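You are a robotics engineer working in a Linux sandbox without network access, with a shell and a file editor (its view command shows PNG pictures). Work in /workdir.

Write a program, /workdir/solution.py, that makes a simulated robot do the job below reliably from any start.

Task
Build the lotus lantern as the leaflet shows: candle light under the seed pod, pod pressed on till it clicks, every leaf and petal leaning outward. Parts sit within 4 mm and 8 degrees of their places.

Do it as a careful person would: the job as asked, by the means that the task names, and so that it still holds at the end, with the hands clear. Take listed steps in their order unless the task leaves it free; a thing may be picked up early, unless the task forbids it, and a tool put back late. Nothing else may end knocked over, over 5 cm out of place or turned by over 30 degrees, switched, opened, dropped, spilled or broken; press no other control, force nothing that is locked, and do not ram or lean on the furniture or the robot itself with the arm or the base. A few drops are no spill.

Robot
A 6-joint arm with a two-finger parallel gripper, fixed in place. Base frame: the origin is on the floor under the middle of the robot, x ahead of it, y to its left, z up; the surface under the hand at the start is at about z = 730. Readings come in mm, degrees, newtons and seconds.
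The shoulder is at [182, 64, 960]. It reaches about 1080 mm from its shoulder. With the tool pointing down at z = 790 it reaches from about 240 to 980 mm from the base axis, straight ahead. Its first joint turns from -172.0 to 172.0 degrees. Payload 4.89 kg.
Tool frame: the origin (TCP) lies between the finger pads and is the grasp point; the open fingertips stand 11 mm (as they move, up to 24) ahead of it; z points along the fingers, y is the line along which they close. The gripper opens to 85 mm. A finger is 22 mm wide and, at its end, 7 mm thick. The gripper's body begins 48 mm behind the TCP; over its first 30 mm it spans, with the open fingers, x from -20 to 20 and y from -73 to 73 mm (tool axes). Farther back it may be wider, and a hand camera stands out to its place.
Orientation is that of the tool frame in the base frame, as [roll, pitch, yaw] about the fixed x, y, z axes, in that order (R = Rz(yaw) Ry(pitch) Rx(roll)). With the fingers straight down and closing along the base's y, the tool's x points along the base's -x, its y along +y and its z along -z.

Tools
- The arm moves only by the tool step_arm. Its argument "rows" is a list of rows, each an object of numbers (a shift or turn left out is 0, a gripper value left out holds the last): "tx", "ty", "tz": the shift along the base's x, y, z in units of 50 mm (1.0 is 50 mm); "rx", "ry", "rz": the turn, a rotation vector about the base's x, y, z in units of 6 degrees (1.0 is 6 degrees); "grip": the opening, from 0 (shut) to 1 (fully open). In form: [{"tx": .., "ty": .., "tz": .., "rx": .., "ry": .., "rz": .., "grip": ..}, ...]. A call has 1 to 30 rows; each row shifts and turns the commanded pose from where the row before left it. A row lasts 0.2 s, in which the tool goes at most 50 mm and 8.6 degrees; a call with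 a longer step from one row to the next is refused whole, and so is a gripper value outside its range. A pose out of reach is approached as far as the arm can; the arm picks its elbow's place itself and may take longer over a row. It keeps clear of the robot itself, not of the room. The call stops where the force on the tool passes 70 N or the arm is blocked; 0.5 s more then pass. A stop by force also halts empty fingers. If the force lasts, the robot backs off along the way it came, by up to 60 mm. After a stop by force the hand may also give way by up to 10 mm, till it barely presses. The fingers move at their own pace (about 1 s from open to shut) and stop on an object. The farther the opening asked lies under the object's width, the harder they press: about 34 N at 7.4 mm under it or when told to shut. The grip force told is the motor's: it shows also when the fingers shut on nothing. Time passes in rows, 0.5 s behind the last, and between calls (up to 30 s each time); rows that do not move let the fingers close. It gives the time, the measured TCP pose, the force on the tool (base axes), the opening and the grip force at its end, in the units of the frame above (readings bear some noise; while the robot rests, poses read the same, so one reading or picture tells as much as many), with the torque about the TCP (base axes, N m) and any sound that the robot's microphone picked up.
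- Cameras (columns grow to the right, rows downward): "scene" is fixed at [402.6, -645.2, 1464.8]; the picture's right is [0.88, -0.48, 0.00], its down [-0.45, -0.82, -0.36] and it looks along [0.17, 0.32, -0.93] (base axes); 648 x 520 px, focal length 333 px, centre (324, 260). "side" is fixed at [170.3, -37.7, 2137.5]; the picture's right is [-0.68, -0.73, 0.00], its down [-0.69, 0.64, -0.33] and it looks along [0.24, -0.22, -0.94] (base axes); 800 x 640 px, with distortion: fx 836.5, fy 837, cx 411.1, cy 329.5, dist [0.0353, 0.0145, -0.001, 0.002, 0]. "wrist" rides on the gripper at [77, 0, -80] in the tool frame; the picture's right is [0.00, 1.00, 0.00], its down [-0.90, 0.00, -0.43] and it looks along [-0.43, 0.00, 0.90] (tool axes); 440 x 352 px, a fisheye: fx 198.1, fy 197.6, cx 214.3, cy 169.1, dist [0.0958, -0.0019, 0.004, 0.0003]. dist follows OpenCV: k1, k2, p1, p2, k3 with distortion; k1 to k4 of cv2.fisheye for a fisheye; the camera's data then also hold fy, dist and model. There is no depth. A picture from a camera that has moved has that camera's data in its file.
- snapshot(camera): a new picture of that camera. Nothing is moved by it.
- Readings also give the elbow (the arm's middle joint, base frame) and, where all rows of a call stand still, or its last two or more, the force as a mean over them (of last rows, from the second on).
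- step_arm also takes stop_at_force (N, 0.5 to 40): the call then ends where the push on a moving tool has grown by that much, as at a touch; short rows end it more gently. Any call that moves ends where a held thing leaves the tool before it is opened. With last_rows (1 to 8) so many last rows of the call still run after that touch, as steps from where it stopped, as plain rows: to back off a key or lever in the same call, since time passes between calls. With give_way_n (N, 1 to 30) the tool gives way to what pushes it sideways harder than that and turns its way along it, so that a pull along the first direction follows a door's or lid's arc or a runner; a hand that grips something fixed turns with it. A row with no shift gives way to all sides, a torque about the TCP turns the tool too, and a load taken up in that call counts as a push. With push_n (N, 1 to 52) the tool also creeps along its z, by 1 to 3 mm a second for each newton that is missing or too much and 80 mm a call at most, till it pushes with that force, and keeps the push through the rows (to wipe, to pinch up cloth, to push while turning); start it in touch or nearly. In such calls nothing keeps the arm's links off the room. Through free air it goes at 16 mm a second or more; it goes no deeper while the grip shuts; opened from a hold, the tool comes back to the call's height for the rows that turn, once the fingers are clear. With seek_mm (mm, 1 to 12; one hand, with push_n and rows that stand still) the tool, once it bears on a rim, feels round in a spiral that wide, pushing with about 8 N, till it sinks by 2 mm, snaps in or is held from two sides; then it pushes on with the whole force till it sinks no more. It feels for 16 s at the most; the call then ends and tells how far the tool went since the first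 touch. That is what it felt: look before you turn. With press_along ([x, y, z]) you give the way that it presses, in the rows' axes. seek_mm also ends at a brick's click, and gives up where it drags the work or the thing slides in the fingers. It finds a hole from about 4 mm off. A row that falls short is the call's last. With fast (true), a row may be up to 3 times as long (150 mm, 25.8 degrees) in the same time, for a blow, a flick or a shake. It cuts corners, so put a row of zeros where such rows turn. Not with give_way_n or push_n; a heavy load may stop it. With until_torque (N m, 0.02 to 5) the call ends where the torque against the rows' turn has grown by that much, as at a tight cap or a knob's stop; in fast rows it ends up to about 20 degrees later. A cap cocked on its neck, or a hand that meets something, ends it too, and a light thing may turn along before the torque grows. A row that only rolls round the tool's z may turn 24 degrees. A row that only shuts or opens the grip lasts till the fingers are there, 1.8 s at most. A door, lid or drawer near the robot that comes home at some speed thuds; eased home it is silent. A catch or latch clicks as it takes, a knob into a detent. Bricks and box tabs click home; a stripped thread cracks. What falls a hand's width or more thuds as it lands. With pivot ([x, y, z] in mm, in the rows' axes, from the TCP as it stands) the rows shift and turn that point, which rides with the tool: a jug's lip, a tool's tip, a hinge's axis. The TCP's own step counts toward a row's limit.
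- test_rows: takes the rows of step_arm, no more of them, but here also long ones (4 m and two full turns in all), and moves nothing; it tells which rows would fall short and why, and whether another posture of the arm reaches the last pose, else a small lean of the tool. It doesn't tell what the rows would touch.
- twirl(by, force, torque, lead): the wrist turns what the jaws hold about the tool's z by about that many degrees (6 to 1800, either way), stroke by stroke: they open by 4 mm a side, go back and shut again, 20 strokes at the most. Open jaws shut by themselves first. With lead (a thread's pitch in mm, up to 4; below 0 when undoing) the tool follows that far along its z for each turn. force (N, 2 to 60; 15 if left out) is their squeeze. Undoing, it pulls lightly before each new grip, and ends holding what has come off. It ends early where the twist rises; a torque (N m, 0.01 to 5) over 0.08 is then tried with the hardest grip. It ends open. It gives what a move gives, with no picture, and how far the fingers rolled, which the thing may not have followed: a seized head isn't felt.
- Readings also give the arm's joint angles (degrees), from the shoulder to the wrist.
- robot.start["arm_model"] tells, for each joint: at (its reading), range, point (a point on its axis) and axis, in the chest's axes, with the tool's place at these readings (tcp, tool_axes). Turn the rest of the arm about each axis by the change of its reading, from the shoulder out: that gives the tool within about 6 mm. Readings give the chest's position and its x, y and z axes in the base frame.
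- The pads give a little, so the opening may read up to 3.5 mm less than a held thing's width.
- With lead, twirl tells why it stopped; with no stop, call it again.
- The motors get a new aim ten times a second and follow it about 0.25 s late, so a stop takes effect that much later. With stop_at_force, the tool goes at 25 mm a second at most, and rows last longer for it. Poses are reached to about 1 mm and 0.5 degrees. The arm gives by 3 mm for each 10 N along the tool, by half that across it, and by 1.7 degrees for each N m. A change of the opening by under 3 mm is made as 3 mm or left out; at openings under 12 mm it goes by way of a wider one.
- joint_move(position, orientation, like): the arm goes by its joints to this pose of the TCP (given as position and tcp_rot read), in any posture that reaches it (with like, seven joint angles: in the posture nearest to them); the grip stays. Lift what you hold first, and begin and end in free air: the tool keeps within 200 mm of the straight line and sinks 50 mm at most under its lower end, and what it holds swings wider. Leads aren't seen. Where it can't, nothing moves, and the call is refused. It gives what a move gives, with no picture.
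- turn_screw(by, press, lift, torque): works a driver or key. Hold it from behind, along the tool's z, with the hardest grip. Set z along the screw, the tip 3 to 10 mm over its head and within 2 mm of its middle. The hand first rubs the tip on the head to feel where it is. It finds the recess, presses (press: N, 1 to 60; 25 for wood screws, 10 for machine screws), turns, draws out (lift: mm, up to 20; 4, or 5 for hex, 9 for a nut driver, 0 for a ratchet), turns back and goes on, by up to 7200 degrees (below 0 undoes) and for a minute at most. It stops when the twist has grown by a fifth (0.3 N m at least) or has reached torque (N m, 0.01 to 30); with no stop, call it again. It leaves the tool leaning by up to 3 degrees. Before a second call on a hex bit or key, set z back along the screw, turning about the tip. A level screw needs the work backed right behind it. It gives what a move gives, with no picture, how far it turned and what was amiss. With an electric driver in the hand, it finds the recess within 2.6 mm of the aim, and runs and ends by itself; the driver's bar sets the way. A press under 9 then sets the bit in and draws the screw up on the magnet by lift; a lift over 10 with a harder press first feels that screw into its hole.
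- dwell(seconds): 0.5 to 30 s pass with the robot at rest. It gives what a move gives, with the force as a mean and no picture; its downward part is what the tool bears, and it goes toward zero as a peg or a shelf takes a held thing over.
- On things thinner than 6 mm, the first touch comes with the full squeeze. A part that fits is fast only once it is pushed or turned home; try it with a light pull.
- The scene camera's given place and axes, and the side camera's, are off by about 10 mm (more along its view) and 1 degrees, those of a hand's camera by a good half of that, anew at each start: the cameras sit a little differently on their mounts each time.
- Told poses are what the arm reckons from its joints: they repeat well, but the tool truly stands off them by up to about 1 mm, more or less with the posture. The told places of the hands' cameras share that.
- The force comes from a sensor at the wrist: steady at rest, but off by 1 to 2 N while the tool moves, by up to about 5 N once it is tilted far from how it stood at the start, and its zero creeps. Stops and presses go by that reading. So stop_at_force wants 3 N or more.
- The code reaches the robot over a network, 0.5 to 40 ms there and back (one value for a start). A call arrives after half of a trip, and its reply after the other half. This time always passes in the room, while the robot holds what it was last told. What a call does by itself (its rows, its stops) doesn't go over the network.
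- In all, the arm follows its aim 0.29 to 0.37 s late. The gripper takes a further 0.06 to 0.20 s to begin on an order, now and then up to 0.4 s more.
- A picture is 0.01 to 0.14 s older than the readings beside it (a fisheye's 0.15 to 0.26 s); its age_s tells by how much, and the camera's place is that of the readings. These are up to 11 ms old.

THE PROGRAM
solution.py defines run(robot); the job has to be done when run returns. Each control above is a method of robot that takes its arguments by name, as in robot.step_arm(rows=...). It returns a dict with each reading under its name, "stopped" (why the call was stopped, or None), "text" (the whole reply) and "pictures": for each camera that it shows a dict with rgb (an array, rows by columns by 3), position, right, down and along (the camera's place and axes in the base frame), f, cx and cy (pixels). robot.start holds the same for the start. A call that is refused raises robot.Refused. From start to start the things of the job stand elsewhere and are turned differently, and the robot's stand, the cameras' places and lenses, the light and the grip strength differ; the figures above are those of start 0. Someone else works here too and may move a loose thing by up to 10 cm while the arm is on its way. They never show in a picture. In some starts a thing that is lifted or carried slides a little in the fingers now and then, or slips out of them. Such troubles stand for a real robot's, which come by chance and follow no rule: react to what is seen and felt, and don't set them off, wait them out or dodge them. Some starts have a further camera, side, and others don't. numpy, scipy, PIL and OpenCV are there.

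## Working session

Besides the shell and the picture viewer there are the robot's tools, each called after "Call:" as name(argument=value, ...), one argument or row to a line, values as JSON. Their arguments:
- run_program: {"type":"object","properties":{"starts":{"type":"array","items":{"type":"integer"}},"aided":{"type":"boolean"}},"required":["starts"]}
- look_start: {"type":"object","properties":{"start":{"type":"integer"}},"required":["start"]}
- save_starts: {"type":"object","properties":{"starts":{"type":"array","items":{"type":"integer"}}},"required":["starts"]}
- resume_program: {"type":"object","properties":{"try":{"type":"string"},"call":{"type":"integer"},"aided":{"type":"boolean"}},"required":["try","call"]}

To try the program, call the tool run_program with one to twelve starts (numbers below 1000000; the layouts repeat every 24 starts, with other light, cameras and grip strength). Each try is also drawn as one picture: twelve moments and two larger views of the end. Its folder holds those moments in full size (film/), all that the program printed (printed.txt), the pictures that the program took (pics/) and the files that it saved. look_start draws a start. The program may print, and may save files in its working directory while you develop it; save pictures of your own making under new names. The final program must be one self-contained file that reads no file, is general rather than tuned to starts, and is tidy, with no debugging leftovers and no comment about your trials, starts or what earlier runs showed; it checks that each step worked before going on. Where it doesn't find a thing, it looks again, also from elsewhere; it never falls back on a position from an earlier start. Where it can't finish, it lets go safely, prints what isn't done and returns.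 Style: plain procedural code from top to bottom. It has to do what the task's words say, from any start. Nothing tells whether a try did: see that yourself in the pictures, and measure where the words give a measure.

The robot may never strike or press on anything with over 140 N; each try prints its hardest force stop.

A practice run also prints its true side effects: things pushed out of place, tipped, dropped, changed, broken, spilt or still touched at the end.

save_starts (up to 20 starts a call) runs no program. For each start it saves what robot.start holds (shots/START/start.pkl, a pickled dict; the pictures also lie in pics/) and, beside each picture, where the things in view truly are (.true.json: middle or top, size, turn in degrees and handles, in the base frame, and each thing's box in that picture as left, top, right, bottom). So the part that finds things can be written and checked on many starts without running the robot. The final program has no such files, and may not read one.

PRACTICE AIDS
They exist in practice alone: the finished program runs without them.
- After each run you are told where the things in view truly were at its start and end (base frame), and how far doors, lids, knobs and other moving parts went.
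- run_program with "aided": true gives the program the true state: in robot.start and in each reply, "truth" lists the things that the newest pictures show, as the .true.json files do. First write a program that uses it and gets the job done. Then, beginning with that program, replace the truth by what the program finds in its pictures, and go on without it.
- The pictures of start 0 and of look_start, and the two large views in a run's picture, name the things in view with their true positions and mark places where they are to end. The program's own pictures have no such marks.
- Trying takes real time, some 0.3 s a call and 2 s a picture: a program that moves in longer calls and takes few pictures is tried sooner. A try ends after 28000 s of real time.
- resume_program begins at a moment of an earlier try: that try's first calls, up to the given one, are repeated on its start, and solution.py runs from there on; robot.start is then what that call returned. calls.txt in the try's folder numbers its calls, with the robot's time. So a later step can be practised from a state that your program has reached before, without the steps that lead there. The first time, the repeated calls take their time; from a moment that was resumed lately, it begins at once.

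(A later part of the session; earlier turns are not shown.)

View /workdir/v/a.png

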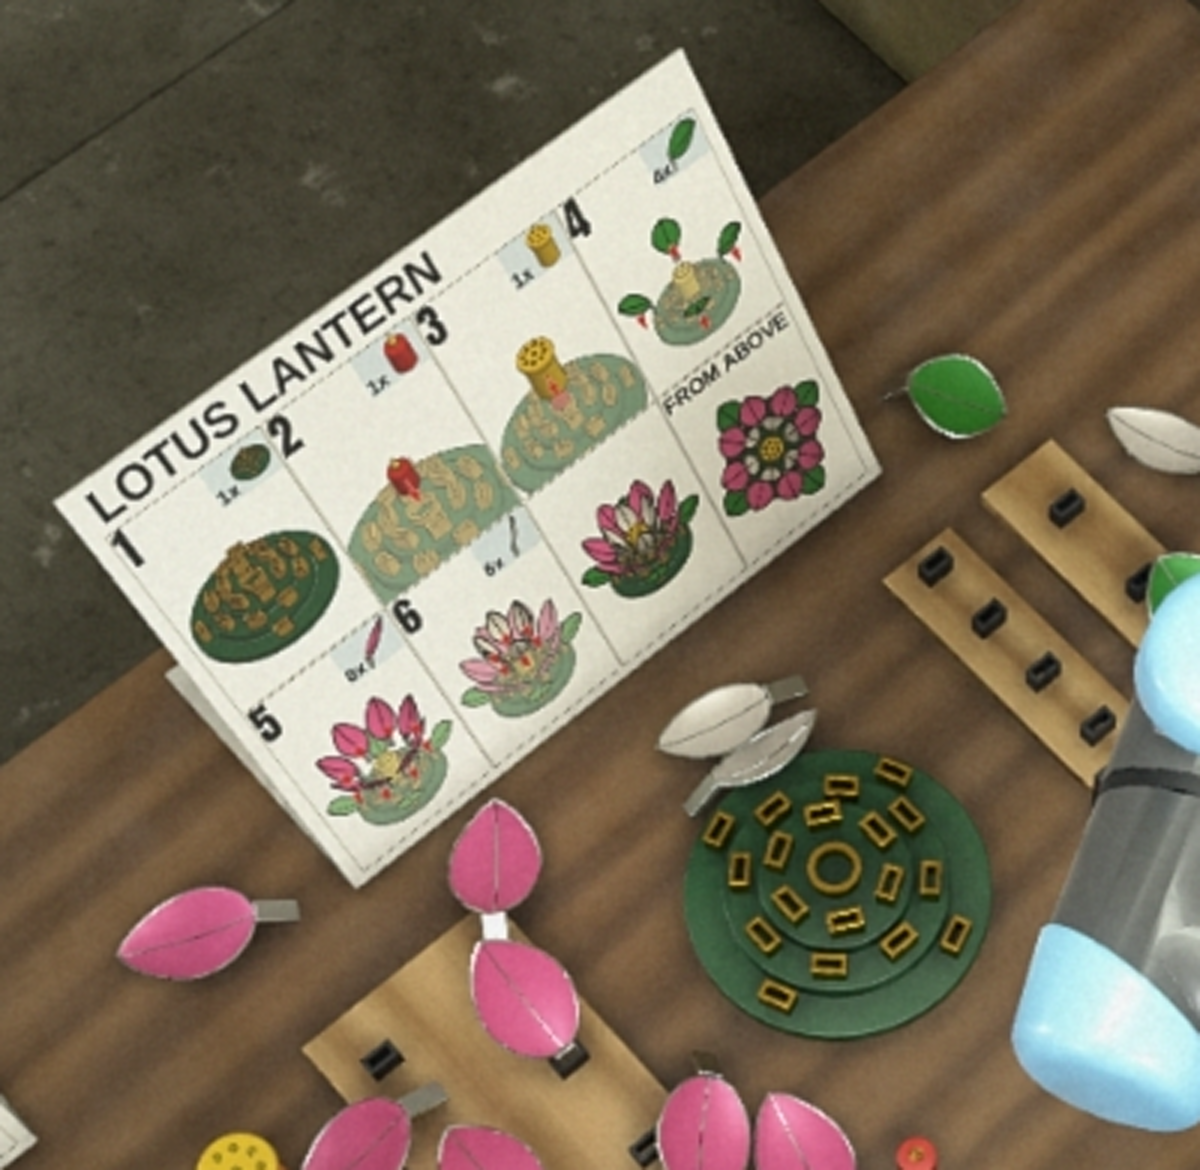

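View /workdir/v/side0.png

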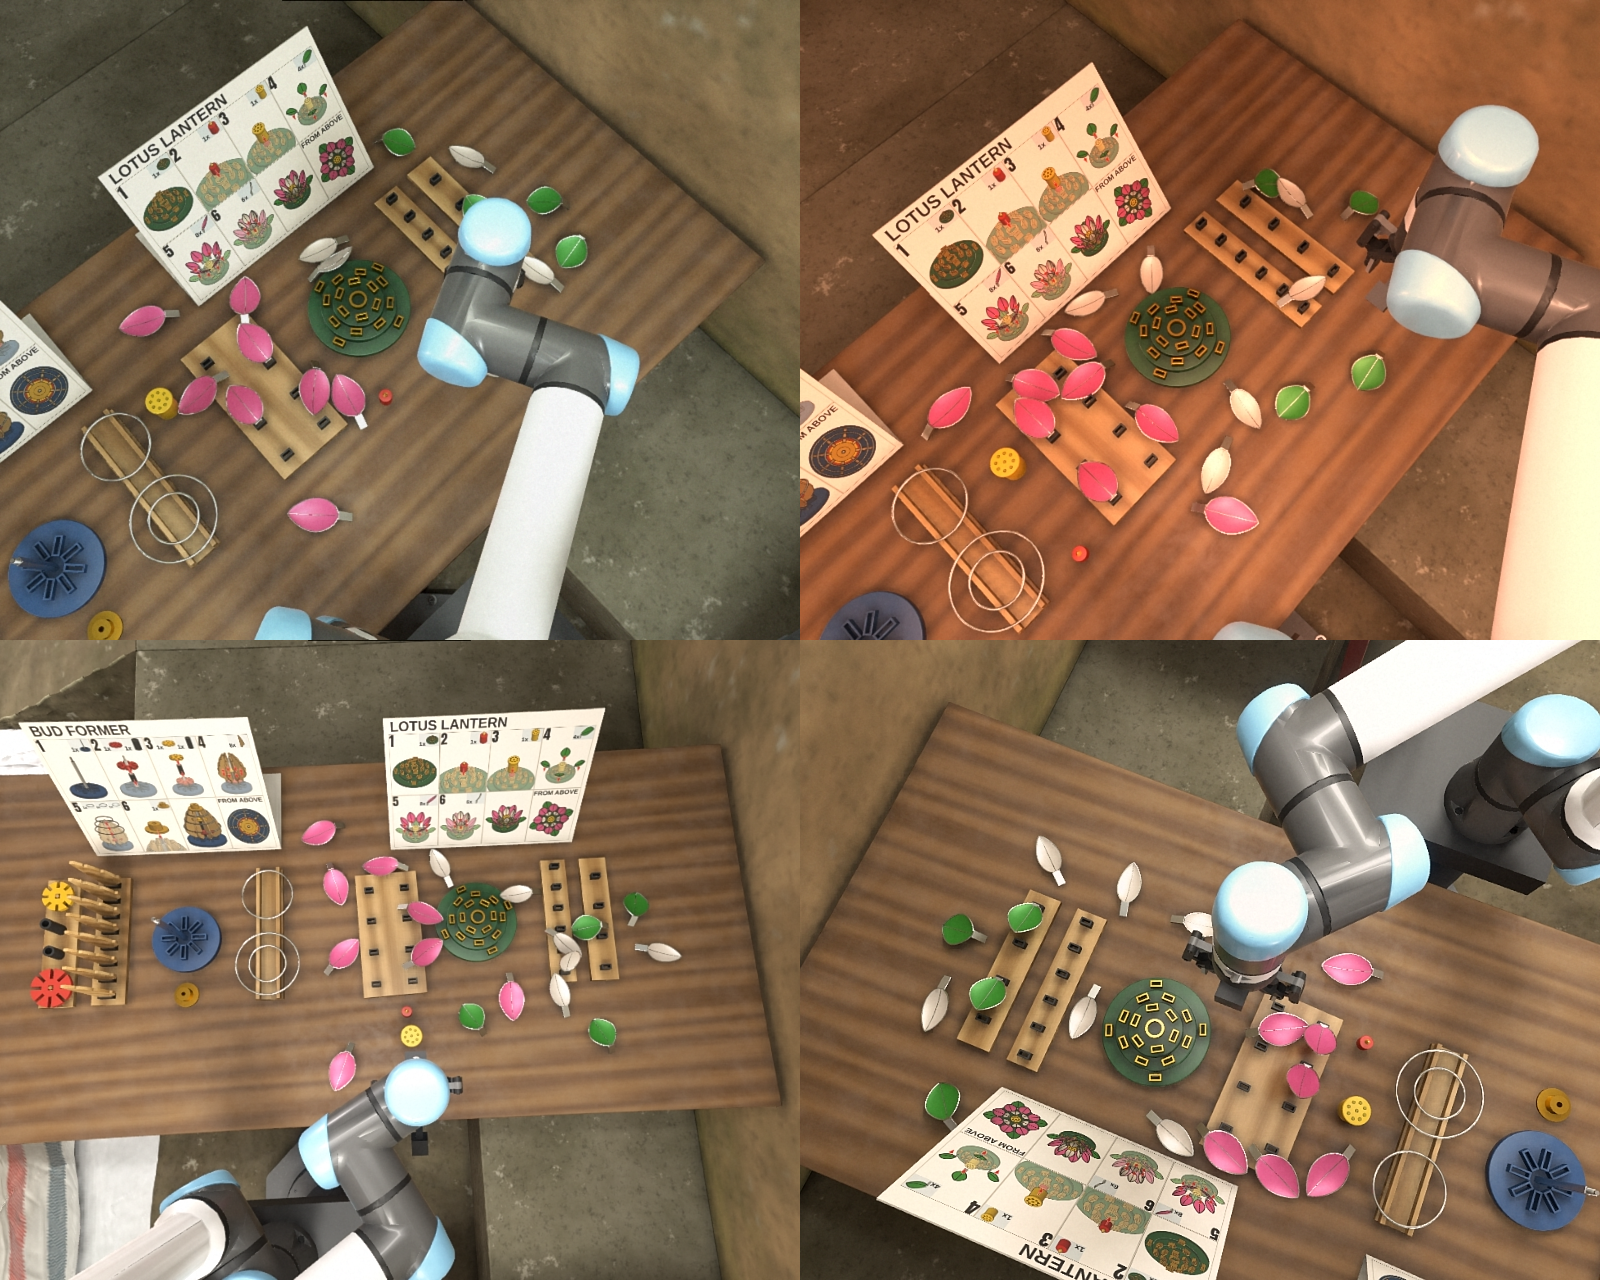

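View /workdir/v/side1.png

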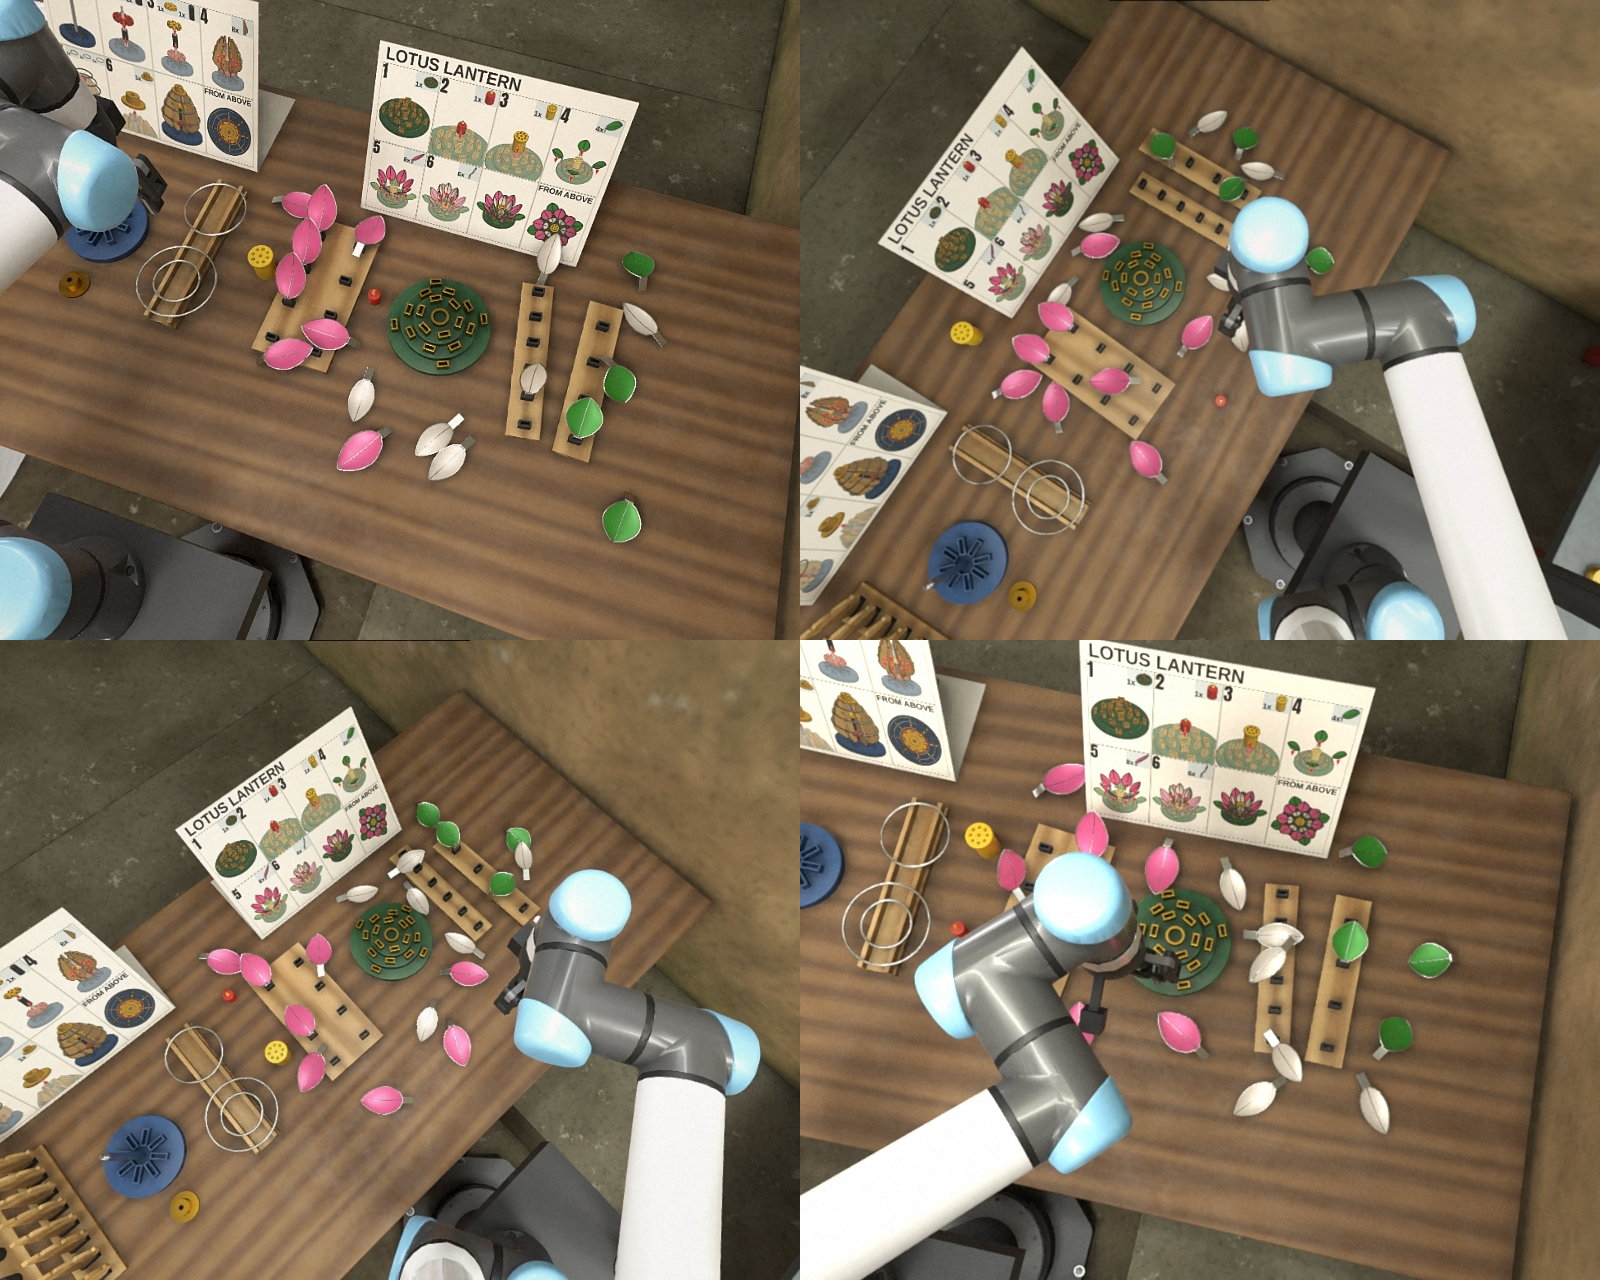

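View /workdir/v/side2.png

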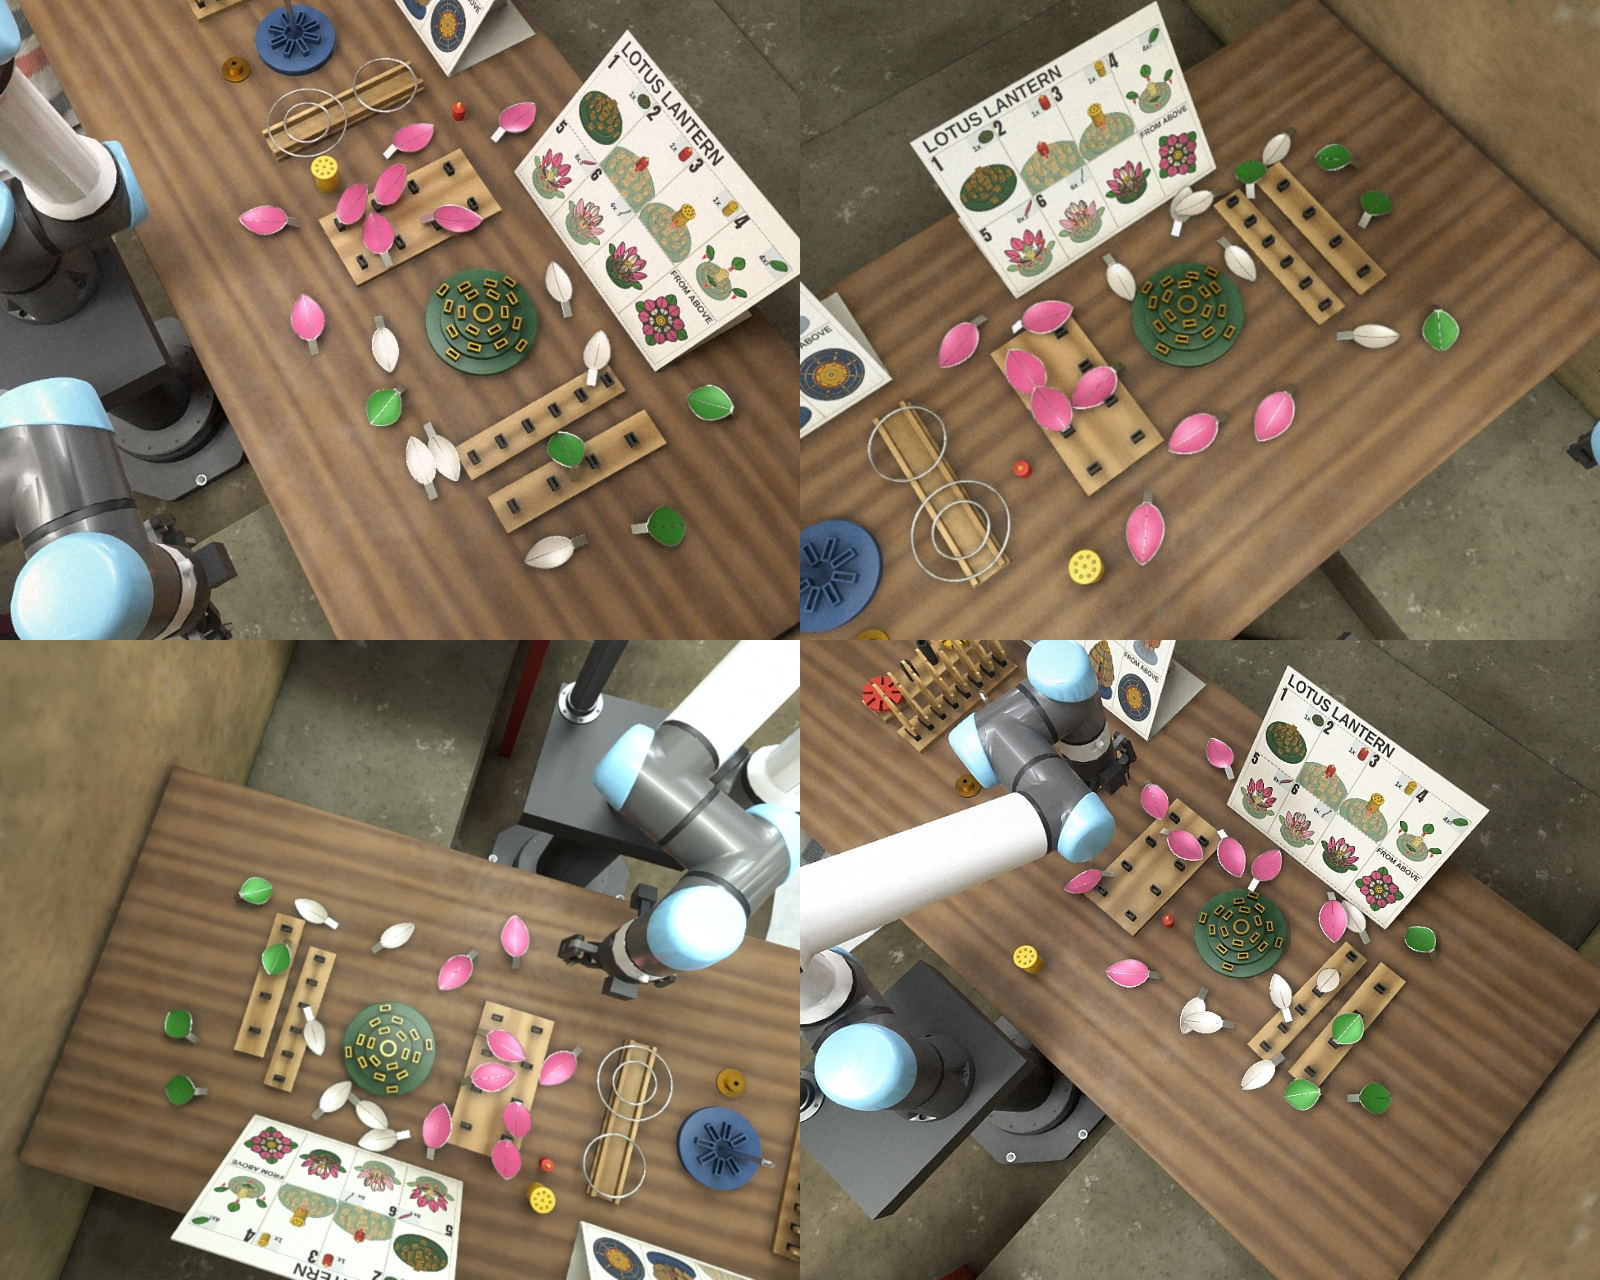

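View /workdir/v/side3.png

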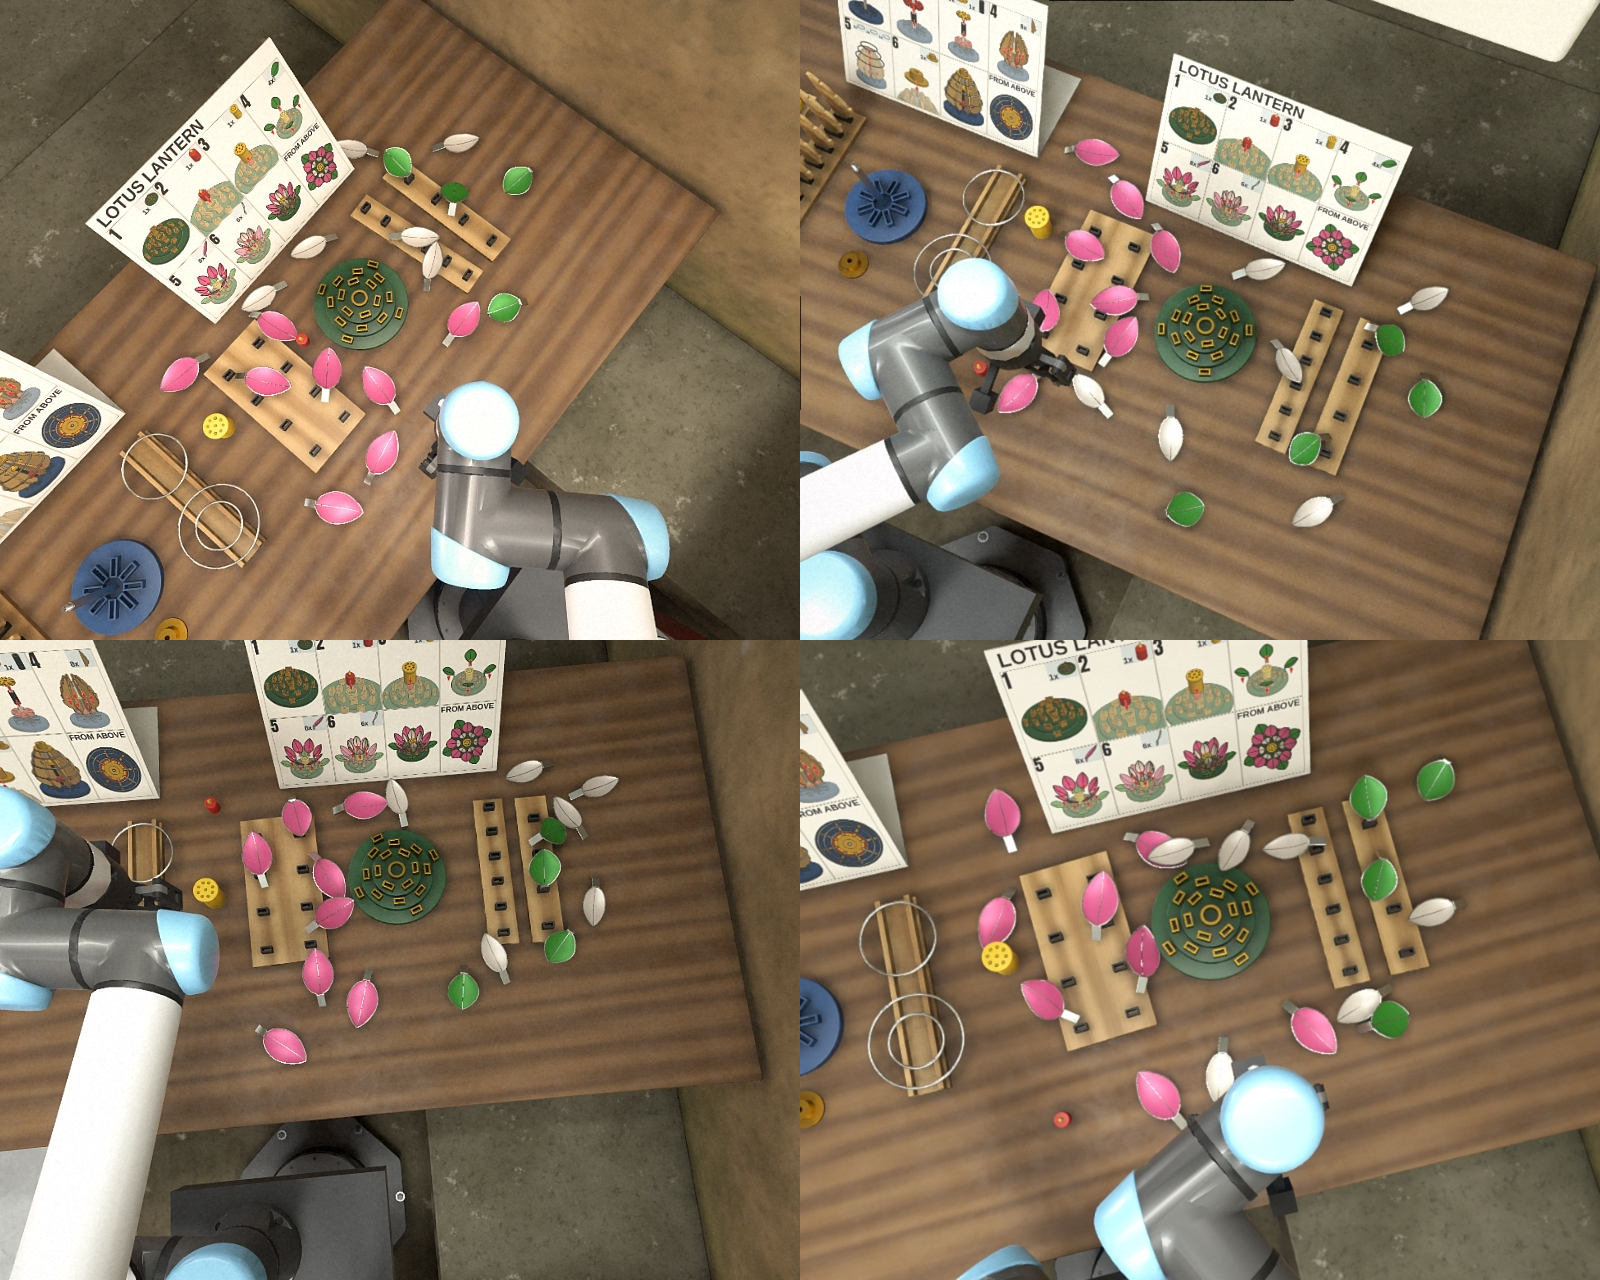

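```bash
mkdir -p /workdir/dev && cd /workdir && cat > dev/base.py <<'EOF'
import numpy as np, cv2, pickle, time, os, sys
from scipy.spatial.transform import Rotation as Rot

def cam_axes(p):
    M=np.array([p['right'],p['down'],p['along']],float)
    u,_,vt=np.linalg.svd(M)
    return u@vt

def project(p,P):
    Q=(np.asarray(P,float)-p['position'])@cam_axes(p).T
    fx=p['f']; fy=p.get('fy',fx)
    if p.get('model')=='fisheye':
        r=np.hypot(Q[...,0],Q[...,1])+1e-9
        t=np.arctan2(r,Q[...,2]); k=p['dist']; t2=t*t
        s=t*(1+t2*(k[0]+t2*(k[1]+t2*(k[2]+t2*k[3]))))/r
        x=Q[...,0]*s; y=Q[...,1]*s
    else:
        z=np.maximum(Q[...,2],1e-3)
        x=Q[...,0]/z; y=Q[...,1]/z
        if p.get('dist') is not None:
            k1,k2,p1,p2,k3=p['dist']; r2=x*x+y*y
            s=1+r2*(k1+r2*(k2+r2*k3))
            x,y=x*s+2*p1*x*y+p2*(r2+2*x*x), y*s+p1*(r2+2*y*y)+2*p2*x*y
    return np.stack([fx*x+p['cx'],fy*y+p['cy']],-1)

def rays(p,uv):
    uv=np.asarray(uv,float)
    fx=p['f']; fy=p.get('fy',fx)
    x=(uv[...,0]-p['cx'])/fx; y=(uv[...,1]-p['cy'])/fy
    if p.get('model')=='fisheye':
        d=np.hypot(x,y)+1e-9; k=p['dist']; t=d.copy()
        for _ in range(20):
            t2=t*t; t=d/(1+t2*(k[0]+t2*(k[1]+t2*(k[2]+t2*k[3]))))
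        Q=np.stack([x/d*np.sin(t),y/d*np.sin(t),np.cos(t)],-1)
    else:
        if p.get('dist') is not None:
            k1,k2,p1,p2,k3=p['dist']; x0,y0=x,y
            for _ in range(10):
                r2=x*x+y*y; s=1+r2*(k1+r2*(k2+r2*k3))
                x,y=(x0-2*p1*x*y-p2*(r2+2*x*x))/s,(y0-p1*(r2+2*y*y)-2*p2*x*y)/s
        Q=np.stack([x,y,np.ones_like(x)],-1); Q/=np.linalg.norm(Q,axis=-1,keepdims=True)
    return Q@cam_axes(p)

def on_plane(p,uv,z):
    d=rays(p,uv); o=np.asarray(p['position'],float)
    return o+d*((z-o[2])/d[...,2:3])

def toolR(az,tilt=0):
    """camera side points to azimuth az (deg); positive tilt lifts the camera side."""
    R0=np.array([[1,0,0],[0,-1,0],[0,0,-1.]])
    return Rot.from_euler('z',az,degrees=True).as_matrix()@Rot.from_euler('y',-tilt,degrees=True).as_matrix()@R0

class Arm:
    def __init__(s,robot):
        s.r=robot; s.last=robot.start; s.sync(); s.log=[]
    def sync(s):
        s.p=np.array(s.last['position'],float); s.R=Rot.from_euler('xyz',s.last['tcp_rot'],degrees=True).as_matrix()
    def go(s,p,R=None,grip=None,step=40,turn=8,hold=0,**kw):
        R=s.R if R is None else R
        d=np.asarray(p,float)-s.p; w=Rot.from_matrix(R@s.R.T).as_rotvec(degrees=True)
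        n=int(max(1,np.ceil(np.linalg.norm(d)/step),np.ceil(np.linalg.norm(w)/turn)))
        row=dict(zip(['tx','ty','tz','rx','ry','rz'],[float(v) for v in np.r_[d/50/n,w/6/n]]))
        if grip is not None: row['grip']=grip/85
        rows=[row]*n+[{'tx':0}]*hold
        for i in range(0,len(rows),30):
            s.last=s.r.step_arm(rows=rows[i:i+30],**kw)
            if s.last['stopped']: break
        if s.last['stopped']: print('stopped',s.last['stopped'],s.last['position'],s.last['contact_force']); s.sync()
        else: s.p=np.asarray(p,float); s.R=R
        return s.last
    def grip(s,w):
        s.last=s.r.step_arm(rows=[{'grip':w/85}]); return s.last
    def snap(s,cam='wrist',tag=''):
        r=s.r.snapshot(camera=cam); r['tag']=tag; s.log.append(r); return r['pictures'][cam]
    def save(s):
        pickle.dump(s.log,open('log.pkl','wb'))
EOF
python3 -c "
import sys; sys.path.insert(0,'dev')
from base import *
s=pickle.load(open('shots/0/start.pkl','rb')); p=s['pictures']['side']
for n,uv,z in [('base',(359,307),740),('candle',(386,395),755),('pod',(160,402),780),('wr',(375,203),740),('wr',(395,187),740),('pr',(181,359),740),('pr',(287,477),740),('pr',(346,428),740),('leaflet',(199,305),730),('leaflet',(373,166),730),('table',(762,260),730),('table',(470,0),730)]:
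    print(n,on_plane(p,uv,z))
"
cat > dev/e1.py <<'EOF'
def run(robot):
    print(os.getcwd(), os.cpu_count())
    a=Arm(robot)
    t=time.time(); r=a.go([660,-360,950]); print(time.time()-t, r['text'], r.keys(), r['pictures'].keys())
    t=time.time(); a.snap(); print(time.time()-t, a.log[-1]['text'], a.log[-1].keys())
    t=time.time(); a.snap('scene'); print(time.time()-t)
    for az in (180,120,60):
        a.go([660,-360,850],toolR(az),hold=1); a.snap(tag='base'); print(a.last['position'],a.last['tcp_rot'],a.last['joint angles'])
    a.go([660,-360,830],toolR(180),hold=1); a.snap(tag='base')
    a.go([560,-360,800],toolR(180),hold=1); a.snap(tag='base')
    a.go([560,-360,800],toolR(180,-25),hold=1); a.snap(tag='base')
    a.go([660,-360,900],toolR(180,-25),hold=1); a.snap(tag='leaflet')
    a.go([740,-300,880],toolR(180,-35),hold=1); a.snap(tag='leaflet')
    a.go([740,-420,880],toolR(180,-35),hold=1); a.snap(tag='leaflet')
    a.go([600,-420,900],toolR(180,0))
    for c,tag in (([401,-41],'pink'),([399,-427],'white'),([451,-695],'green')):
        a.go(c+[900],toolR(180))
        for az in (180,135,90,45,180,225,270):
            a.go(c+[790],toolR(az),hold=1); a.snap(tag=tag); print(a.last['position'],a.last['tcp_rot'],a.last['joint angles'])
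        for az in (225,180,135):
            a.go(c+[785],toolR(az,-35),hold=1); a.snap(tag=tag); print(a.last['position'],a.last['tcp_rot'],a.last['joint angles'])
        a.go(c+[900],toolR(180))
    a.save()
EOF
cat dev/base.py dev/e1.py > solution.py
```

```text
base [ 623.23303865 -328.96170048  740.        ]
candle [ 467.17386371 -253.40560491  755.        ]
pod [708.22549966  35.11817946 780.        ]
wr [ 758.20804554 -488.37580378  740.        ]
wr [ 757.67153337 -538.36322983  740.        ]
pr [761.15626856 -36.19160408 740.        ]
pr [477.92222781 -40.13682897 740.        ]
pr [ 473.65217933 -167.00174447  740.        ]
leaflet [ 824.33629923 -122.01571731  730.        ]
leaflet [ 823.63697147 -541.35811191  730.        ]
table [ 197.09101936 -930.20888966  730.        ]
table [ 975.09333737 -943.74001994  730.        ]
```

Call:
run_program(
  starts=[0],
  aided=true,
)

```text
start 0: the program ran to its end; ended at 101 s after 88 calls; force stops 0; side effects: none; picture: runs/003_start0/film.png
truly, at the start (base frame, mm): green leaf middle [451.0, -695.0, 732.0], turned 101.0 degrees; green leaf middle [612.0, -602.0, 768.0], turned 0.0 degrees; green leaf middle [550.0, -731.0, 732.0], turned 39.0 degrees; green leaf middle [840.0, -604.0, 732.0], turned -144.0 degrees; pink petal middle [693.0, -27.0, 740.0], turned 95.0 degrees; pink petal middle [610.0, -65.0, 787.0], turned 0.0 degrees; pink petal middle [865.0, -38.0, 734.0], turned 64.0 degrees; pink petal middle [401.0, -41.0, 734.0], turned 44.0 degrees; pink petal middle [513.0, -205.0, 734.0], turned -15.0 degrees; pink petal middle [569.0, -173.0, 748.0], turned 112.0 degrees; pink petal middle [682.0, -145.0, 787.0], turned 0.0 degrees; pink petal middle [776.0,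 -186.0, 739.0], turned -36.0 degrees; white petal middle [762.0, -359.0, 736.0], turned 75.0 degrees; white petal middle [714.0, -690.0, 736.0], turned 18.0 degrees; white petal middle [399.0, -427.0, 736.0], turned -146.0 degrees; white petal middle [458.0, -615.0, 742.0], turned 12.0 degrees
truly, at the end (base frame, mm): green leaf middle [451.0, -695.0, 732.0], turned 101.0 degrees; green leaf middle [612.0, -602.0, 768.0], turned 0.0 degrees; green leaf middle [550.0, -731.0, 732.0], turned 39.0 degrees; green leaf middle [840.0, -604.0, 732.0], turned -144.0 degrees; pink petal middle [693.0, -27.0, 740.0], turned 95.0 degrees; pink petal middle [610.0, -65.0, 787.0], turned 0.0 degrees; pink petal middle [865.0, -38.0, 734.0], turned 64.0 degrees; pink petal middle [401.0, -41.0, 734.0], turned 44.0 degrees; pink petal middle [513.0, -205.0, 734.0], turned -15.0 degrees; pink petal middle [569.0, -173.0, 748.0], turned 112.0 degrees; pink petal middle [682.0, -145.0, 787.0], turned 0.0 degrees; pink petal middle [776.0, -186.0, 739.0], turned -36.0 degrees; white petal middle [762.0, -359.0, 736.0], turned 75.0 degrees; white petal middle [714.0, -690.0, 736.0], turned 18.0 degrees; white petal middle [399.0, -427.0, 736.0], turned -146.0 degrees; white petal middle [458.0, -615.0, 742.0], turned 12.0 degrees
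00.6, -40.3, 791.2] [-179.9, 0.1, 90.0] [-29.6, 5.3, 0.0, 147.8, 153.1, 90.1, 60.4]
[400.6, -40.3, 791.2] [-179.8, 0.1, 44.9] [-29.7, 5.3, 0.0, 147.8, 152.9, 90.0, 105.4]
[400.7, -40.3, 791.3] [180.0, 0.1, 180.0] [-29.7, 5.3, 0.0, 148.0, 153.4, 90.0, -29.7]
[400.9, -40.3, 790.6] [180.0, 0.1, -135.0] [-29.8, 5.5, 0.0, 148.0, 153.5, 89.9, -74.8]
[400.9, -40.2, 790.5] [-180.0, 0.1, -90.1] [-29.8, 5.5, 0.0, 147.9, 153.3, 89.9, -119.7]
[400.4, -40.3, 786.0] [179.9, 34.9, -135.0] [-58.3, 7.3, 0.0, 159.1, 157.1, 56.2, -106.2]
[400.4, -40.3, 786.1] [179.9, 34.9, -136.0] [-58.4, 7.4, 0.0, 159.5, 158.2, 56.1, -105.1]
[400.5, -40.3, 786.1] [179.9, 34.9, -136.0] [-58.4, 7.4, 0.0, 159.5, 158.2, 56.1, -105.1]
[399.1, -426.7, 790.7] [139.7, 27.4, -112.5] [-62.1, 48.0, 0.0, 75.7, 76.8, 98.1, -136.3]
[398.7, -426.4, 790.8] [139.5, 27.4, -157.7] [-73.4, 43.5, 0.0, 84.9, 83.1, 73.5, -112.9]
[398.5, -425.9, 791.4] [139.5, 27.5, 157.3] [-83.2, 33.2, 0.0, 109.2, 112.3, 51.3, -81.6]
[398.6, -425.9, 791.4] [139.7, 27.5, 112.5] [-86.2, 32.6, 0.0, 134.2, 177.3, 43.5, -24.4]
[398.7, -427.0, 790.6] [139.6, 27.5, -112.6] [-62.1, 48.1, 0.0, 75.5, 76.6, 98.1, -136.3]
[399.0, -426.5, 790.9] [139.4, 27.6, -68.0] [-52.1, 43.4, 0.0, 87.0, 92.9, 122.0, -163.4]
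[399.7, -424.5, 791.3] [139.0, 27.6, -53.4] [-49.4, 40.7, 0.0, 94.6, 104.7, 129.0, -175.4]
[400.8, -426.1, 786.6] [172.6, 51.9, -76.4] [-66.0, 50.9, 0.0, 72.2, 70.8, 89.2, -173.6]
[399.4, -425.2, 786.2] [172.8, 51.9, -121.1] [-77.8, 42.8, 0.0, 89.8, 85.6, 63.6, -151.8]
[399.7, -425.5, 786.6] [172.5, 51.8, -166.3] [-86.6, 32.6, 0.0, 118.6, 127.6, 42.0, -114.5]
[433.9, -601.1, 791.1] [139.1, 27.5, -143.5] [-71.6, 74.2, 0.0, 23.0, 49.7, 82.7, -121.8]
[433.4, -601.3, 791.2] [139.0, 27.5, 171.3] [-80.1, 56.3, 0.0, 61.4, 80.3, 57.3, -93.2]
[433.3, -601.1, 791.1] [139.1, 27.3, 126.3] [-84.4, 44.4, 0.0, 96.7, 138.0, 42.2, -42.5]
[434.0, -601.1, 791.2] [139.3, 27.3, 81.4] [-79.2, 45.9, 0.0, 112.3, 197.1, 60.0, 19.8]
[433.6, -601.2, 791.5] [139.5, 27.5, -143.4] [-71.6, 73.6, 0.0, 24.1, 50.5, 82.6, -121.8]
[434.4, -601.2, 791.0] [138.9, 27.5, -98.7] [-62.6, 74.1, 0.0, 23.7, 52.7, 109.0, -146.4]
[434.9, -600.7, 790.7] [138.8, 27.5, -60.7] [-56.5, 59.4, 0.0, 56.9, 85.6, 129.1, -175.2]
[433.1, -599.4, 787.0] [161.7, 47.0, -79.5] [-66.1, 84.5, 0.0, 2.7, 38.1, 98.3, -170.8]
[432.8, -598.7, 787.4] [161.6, 47.3, -124.5] [-75.5, 68.2, 0.0, 36.7, 57.7, 71.4, -147.3]
[433.1, -598.6, 787.0] [161.5, 46.9, -169.6] [-83.0, 50.4, 0.0, 77.1, 98.7, 47.7, -112.8]
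```

```bash
cd /workdir; ls runs runs/003_start0 runs/003_start0/pics | head -80; head -c 4000 runs/003_start0/printed.txt; head -20 runs/003_start0/calls.txt; sed -n 40,48p runs/003_start0/calls.txt
```

```text
runs:
003_start0

runs/003_start0:
calls.txt
film
film.png
log.pkl
pics
printed.txt
solution.py

runs/003_start0/pics:
000_scene.json
000_scene.png
000_side.json
000_side.png
000_wrist.json
000_wrist.png
002_wrist.json
002_wrist.png
003_scene.json
003_scene.png
005_wrist.json
005_wrist.png
007_wrist.json
007_wrist.png
010_wrist.json
010_wrist.png
012_wrist.json
012_wrist.png
015_wrist.json
015_wrist.png
017_wrist.json
017_wrist.png
019_wrist.json
019_wrist.png
021_wrist.json
021_wrist.png
024_wrist.json
024_wrist.png
029_wrist.json
029_wrist.png
031_wrist.json
031_wrist.png
033_wrist.json
033_wrist.png
036_wrist.json
036_wrist.png
038_wrist.json
038_wrist.png
041_wrist.json
041_wrist.png
043_wrist.json
043_wrist.png
045_wrist.json
045_wrist.png
048_wrist.json
048_wrist.png
050_wrist.json
050_wrist.png
055_wrist.json
055_wrist.png
057_wrist.json
057_wrist.png
060_wrist.json
060_wrist.png
062_wrist.json
062_wrist.png
065_wrist.json
065_wrist.png
067_wrist.json
067_wrist.png
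069_wrist.json
069_wrist.png
072_wrist.json
072_wrist.png
074_wrist.json
074_wrist.png
076_wrist.json
/workdir/runs/003_start0 2
1.2950985431671143 time_s: 2.1
position: [659.5, -359.1, 950.1]
tcp_rot: [-180.0, -0.2, -180.0]
contact_force: [-0.1, -0.2, 0.1]
torque: [0.04, -0.04, 0.04]
gripper_width: 85.2
grip_force: 0.1
joint angles: [-41.9, 30.8, 0.0, 78.9, 109.6, 90.1, -41.9]
elbow: [227.1, -139.8, 1324.9]
joints allow a turn about the tool's z of: [210.0, -130.0]
chest position: [0.1, 0.0, 960.1]
chest axes: [[1.0, 0.0001, 0.0], [-0.0001, 1.0, 0.0], [0.0, 0.0, 1.0]] dict_keys(['stopped', 'text', 'time_s', 'position', 'tcp_rot', 'contact_force', 'torque', 'gripper_width', 'grip_force', 'joint angles', 'elbow', "joints allow a turn about the tool's z of", 'chest position', 'chest axes', 'truth', 'pictures']) dict_keys([])
1.3346693515777588 taken dict_keys(['stopped', 'text', 'taken', 'truth', 'pictures', 'tag'])
0.6816291809082031
[659.3, -359.5, 849.8] [180.0, 0.0, -180.0] [-42.0, 36.7, 0.0, 85.5, 122.2, 90.0, -42.0]
[659.3, -359.6, 849.9] [-179.9, 0.0, 120.0] [-42.0, 36.7, 0.0, 85.5, 122.2, 90.1, 18.0]
[659.6, -359.9, 850.2] [-179.9, 0.1, 59.9] [-42.0, 36.8, 0.0, 85.2, 121.9, 90.1, 78.1]
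[400.7, -40.2, 791.1] [180.0, 0.0, 179.8] [-29.7, 5.3, 0.0, 147.9, 153.3, 90.0, -29.5]
[400.6, -40.3, 791.2] [-179.9, 0.1, 135.2] [-29.6, 5.3, 0.0, 147.9, 153.3, 90.1, 15.2]
[400.6, -40.3, 791.2] [-179.9, 0.1, 90.0] [-29.6, 5.3, 0.0, 147.8, 153.1, 90.1, 60.4]
[400.6, -40.3, 791.2] [-179.8, 0.1, 44.9] [-29.7, 5.3, 0.0, 147.8, 152.9, 90.0, 105.4]
[400.7, -40.3, 791.3] [180.0, 0.1, 180.0] [-29.7, 5.3, 0.0, 148.0, 153.4, 90.0, -29.7]
[400.9, -40.3, 790.6] [180.0, 0.1, -135.0] [-29.8, 5.5, 0.0, 148.0, 153.5, 89.9, -74.8]
[400.9, -40.2, 790.5] [-180.0, 0.1, -90.1] [-29.8, 5.5, 0.0, 147.9, 153.3, 89.9, -119.7]
[400.4, -40.3, 786.0] [179.9, 34.9, -135.0] [-58.3, 7.3, 0.0, 159.1, 157.1, 56.2, -106.2]
[400.4, -40.3, 786.1] [179.9, 34.9, -136.0] [-58.4, 7.4, 0.0, 159.5, 158.2, 56.1, -105.1]
[400.5, -40.3, 786.1] [179.9, 34.9, -136.0] [-58.4, 7.4, 0.0, 159.5, 158.2, 56.1, -105.1]
[399.1, -426.7, 790.7] [139.7, 27.4, -112.5] [-62.1, 48.0, 0.0, 75.7, 76.8, 98.1, -136.3]
[398.7, -426.4, 790.8] [139.5, 27.4, -157.7] [-73.4, 43.5, 0.0, 84.9, 83.1, 73.5, -112.9]
[398.5, -425.9, 791.4] [139.5, 27.5, 157.3] [-83.2, 33.2, 0.0, 109.2, 112.3, 51.3, -81.6]
[398.6, -425.9, 791.4] [139.7, 27.5, 112.5] [-86.2, 32.6, 0.0, 134.2, 177.3, 43.5, -24.4]
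[398.7, -427.0, 790.6] [139.6, 27.5, -112.6] [-62.1, 48.1, 0.0, 75.5, 76.6, 98.1, -136.3]
[399.0, -426.5, 790.9] [139.4, 27.6, -68.0] [-52.1, 43.4, 0.0, 87.0, 92.9, 122.0, -163.4]
[399.7, -424.5, 791.3] [139.0, 27.6, -53.4] [-49.4, 40.7, 0.0, 94.6, 104.7, 129.0, -175.4]
[400.8, -426.1, 786.6] [172.6, 51.9, -76.4] [-66.0, 50.9, 0.0, 72.2, 70.8, 89.2, -173.6]
[399.4, -425.2, 786.2] [172.8, 51.9, -121.1] [-77.8, 42.8, 0.0, 89.8, 85.6, 63.6, -151.8]
[399.7, -425.5, 786.6] [172.5, 51.8, -166.3] [-86.6, 32.6, 0.0, 118.6, 127.6, 42.0, -114.5]
[433.9, -601.1, 791.1] [139.1, 27.5, -143.5] [-71.6, 74.2, 0.0, 23.0, 49.7, 82.7, -121.8]
[433.4, -601.3, 791.2] [139.0, 27.5, 171.3] [-80.1, 56.3, 0.0, 61.4, 80.3, 57.3, -93.2]
[433.3, -601.1, 791.1] [139.1, 27.3, 126.3] [-84.4, 44.4, 0.0, 96.7, 138.0, 42.2, -42.5]
[434.0, -601.1, 791.2] [139.3, 27.3, 81.4] [-79.2, 45.9, 0.0, 112.3, 197.1, 60.0, 19.8]
[433.6, -601.2, 791.5] [139.5, 27.5, -143.4] [-71.6, 73.6, 0.0, 24.1, 50.5, 82.6, -121.8]
[434.4, -601.2, 791.0] [138.9, 27.5, -98.7] [-62.6, 74.1, 0.0, 23.7, 52.7, 109.0, -146.4]
[434.9, -600.7, 790.7] [138.8, 27.5, -60.7] [-56.5, 59.4, 0.0, 56.9, 85.6, 129.1, -175.2]
[433.1, -599.4, 787.0] [161.7, 47.0, -79.5] [-66.1, 84.5, 0.0, 2.7, 38.1, 98.3, -170.8]
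[432.8, -598.7, 787.4] [161.6, 47.3, -124.5] [-75.5, 68.2, 0.0, 36.7, 57.7, 71.4, -147.3]
[433.1, -598.6, 787.0] [161.5, 46.9, -169.6] [-83.0, 50.4, 0.0, 77.1, 98.7, 47.7, -112.8]
1 2.1 s step_arm
2 2.1 s snapshot
3 2.1 s snapshot
4 3.5 s step_arm
5 3.5 s snapshot
6 6.0 s step_arm
7 6.0 s snapshot
8 8.4 s step_arm
9 8.4 s snapshot
10 12.4 s step_arm
11 12.4 s snapshot
12 13.8 s step_arm
13 13.8 s snapshot
14 15.5 s step_arm
15 15.5 s snapshot
16 17.1 s step_arm
17 17.1 s snapshot
18 18.5 s step_arm
19 18.5 s snapshot
20 20.0 s step_arm
40 43.6 s step_arm
41 43.7 s snapshot
42 44.5 s step_arm
43 44.5 s snapshot
44 46.7 s step_arm
45 50.2 s step_arm
46 52.5 s step_arm
47 52.5 s snapshot
48 54.5 s step_arm
```

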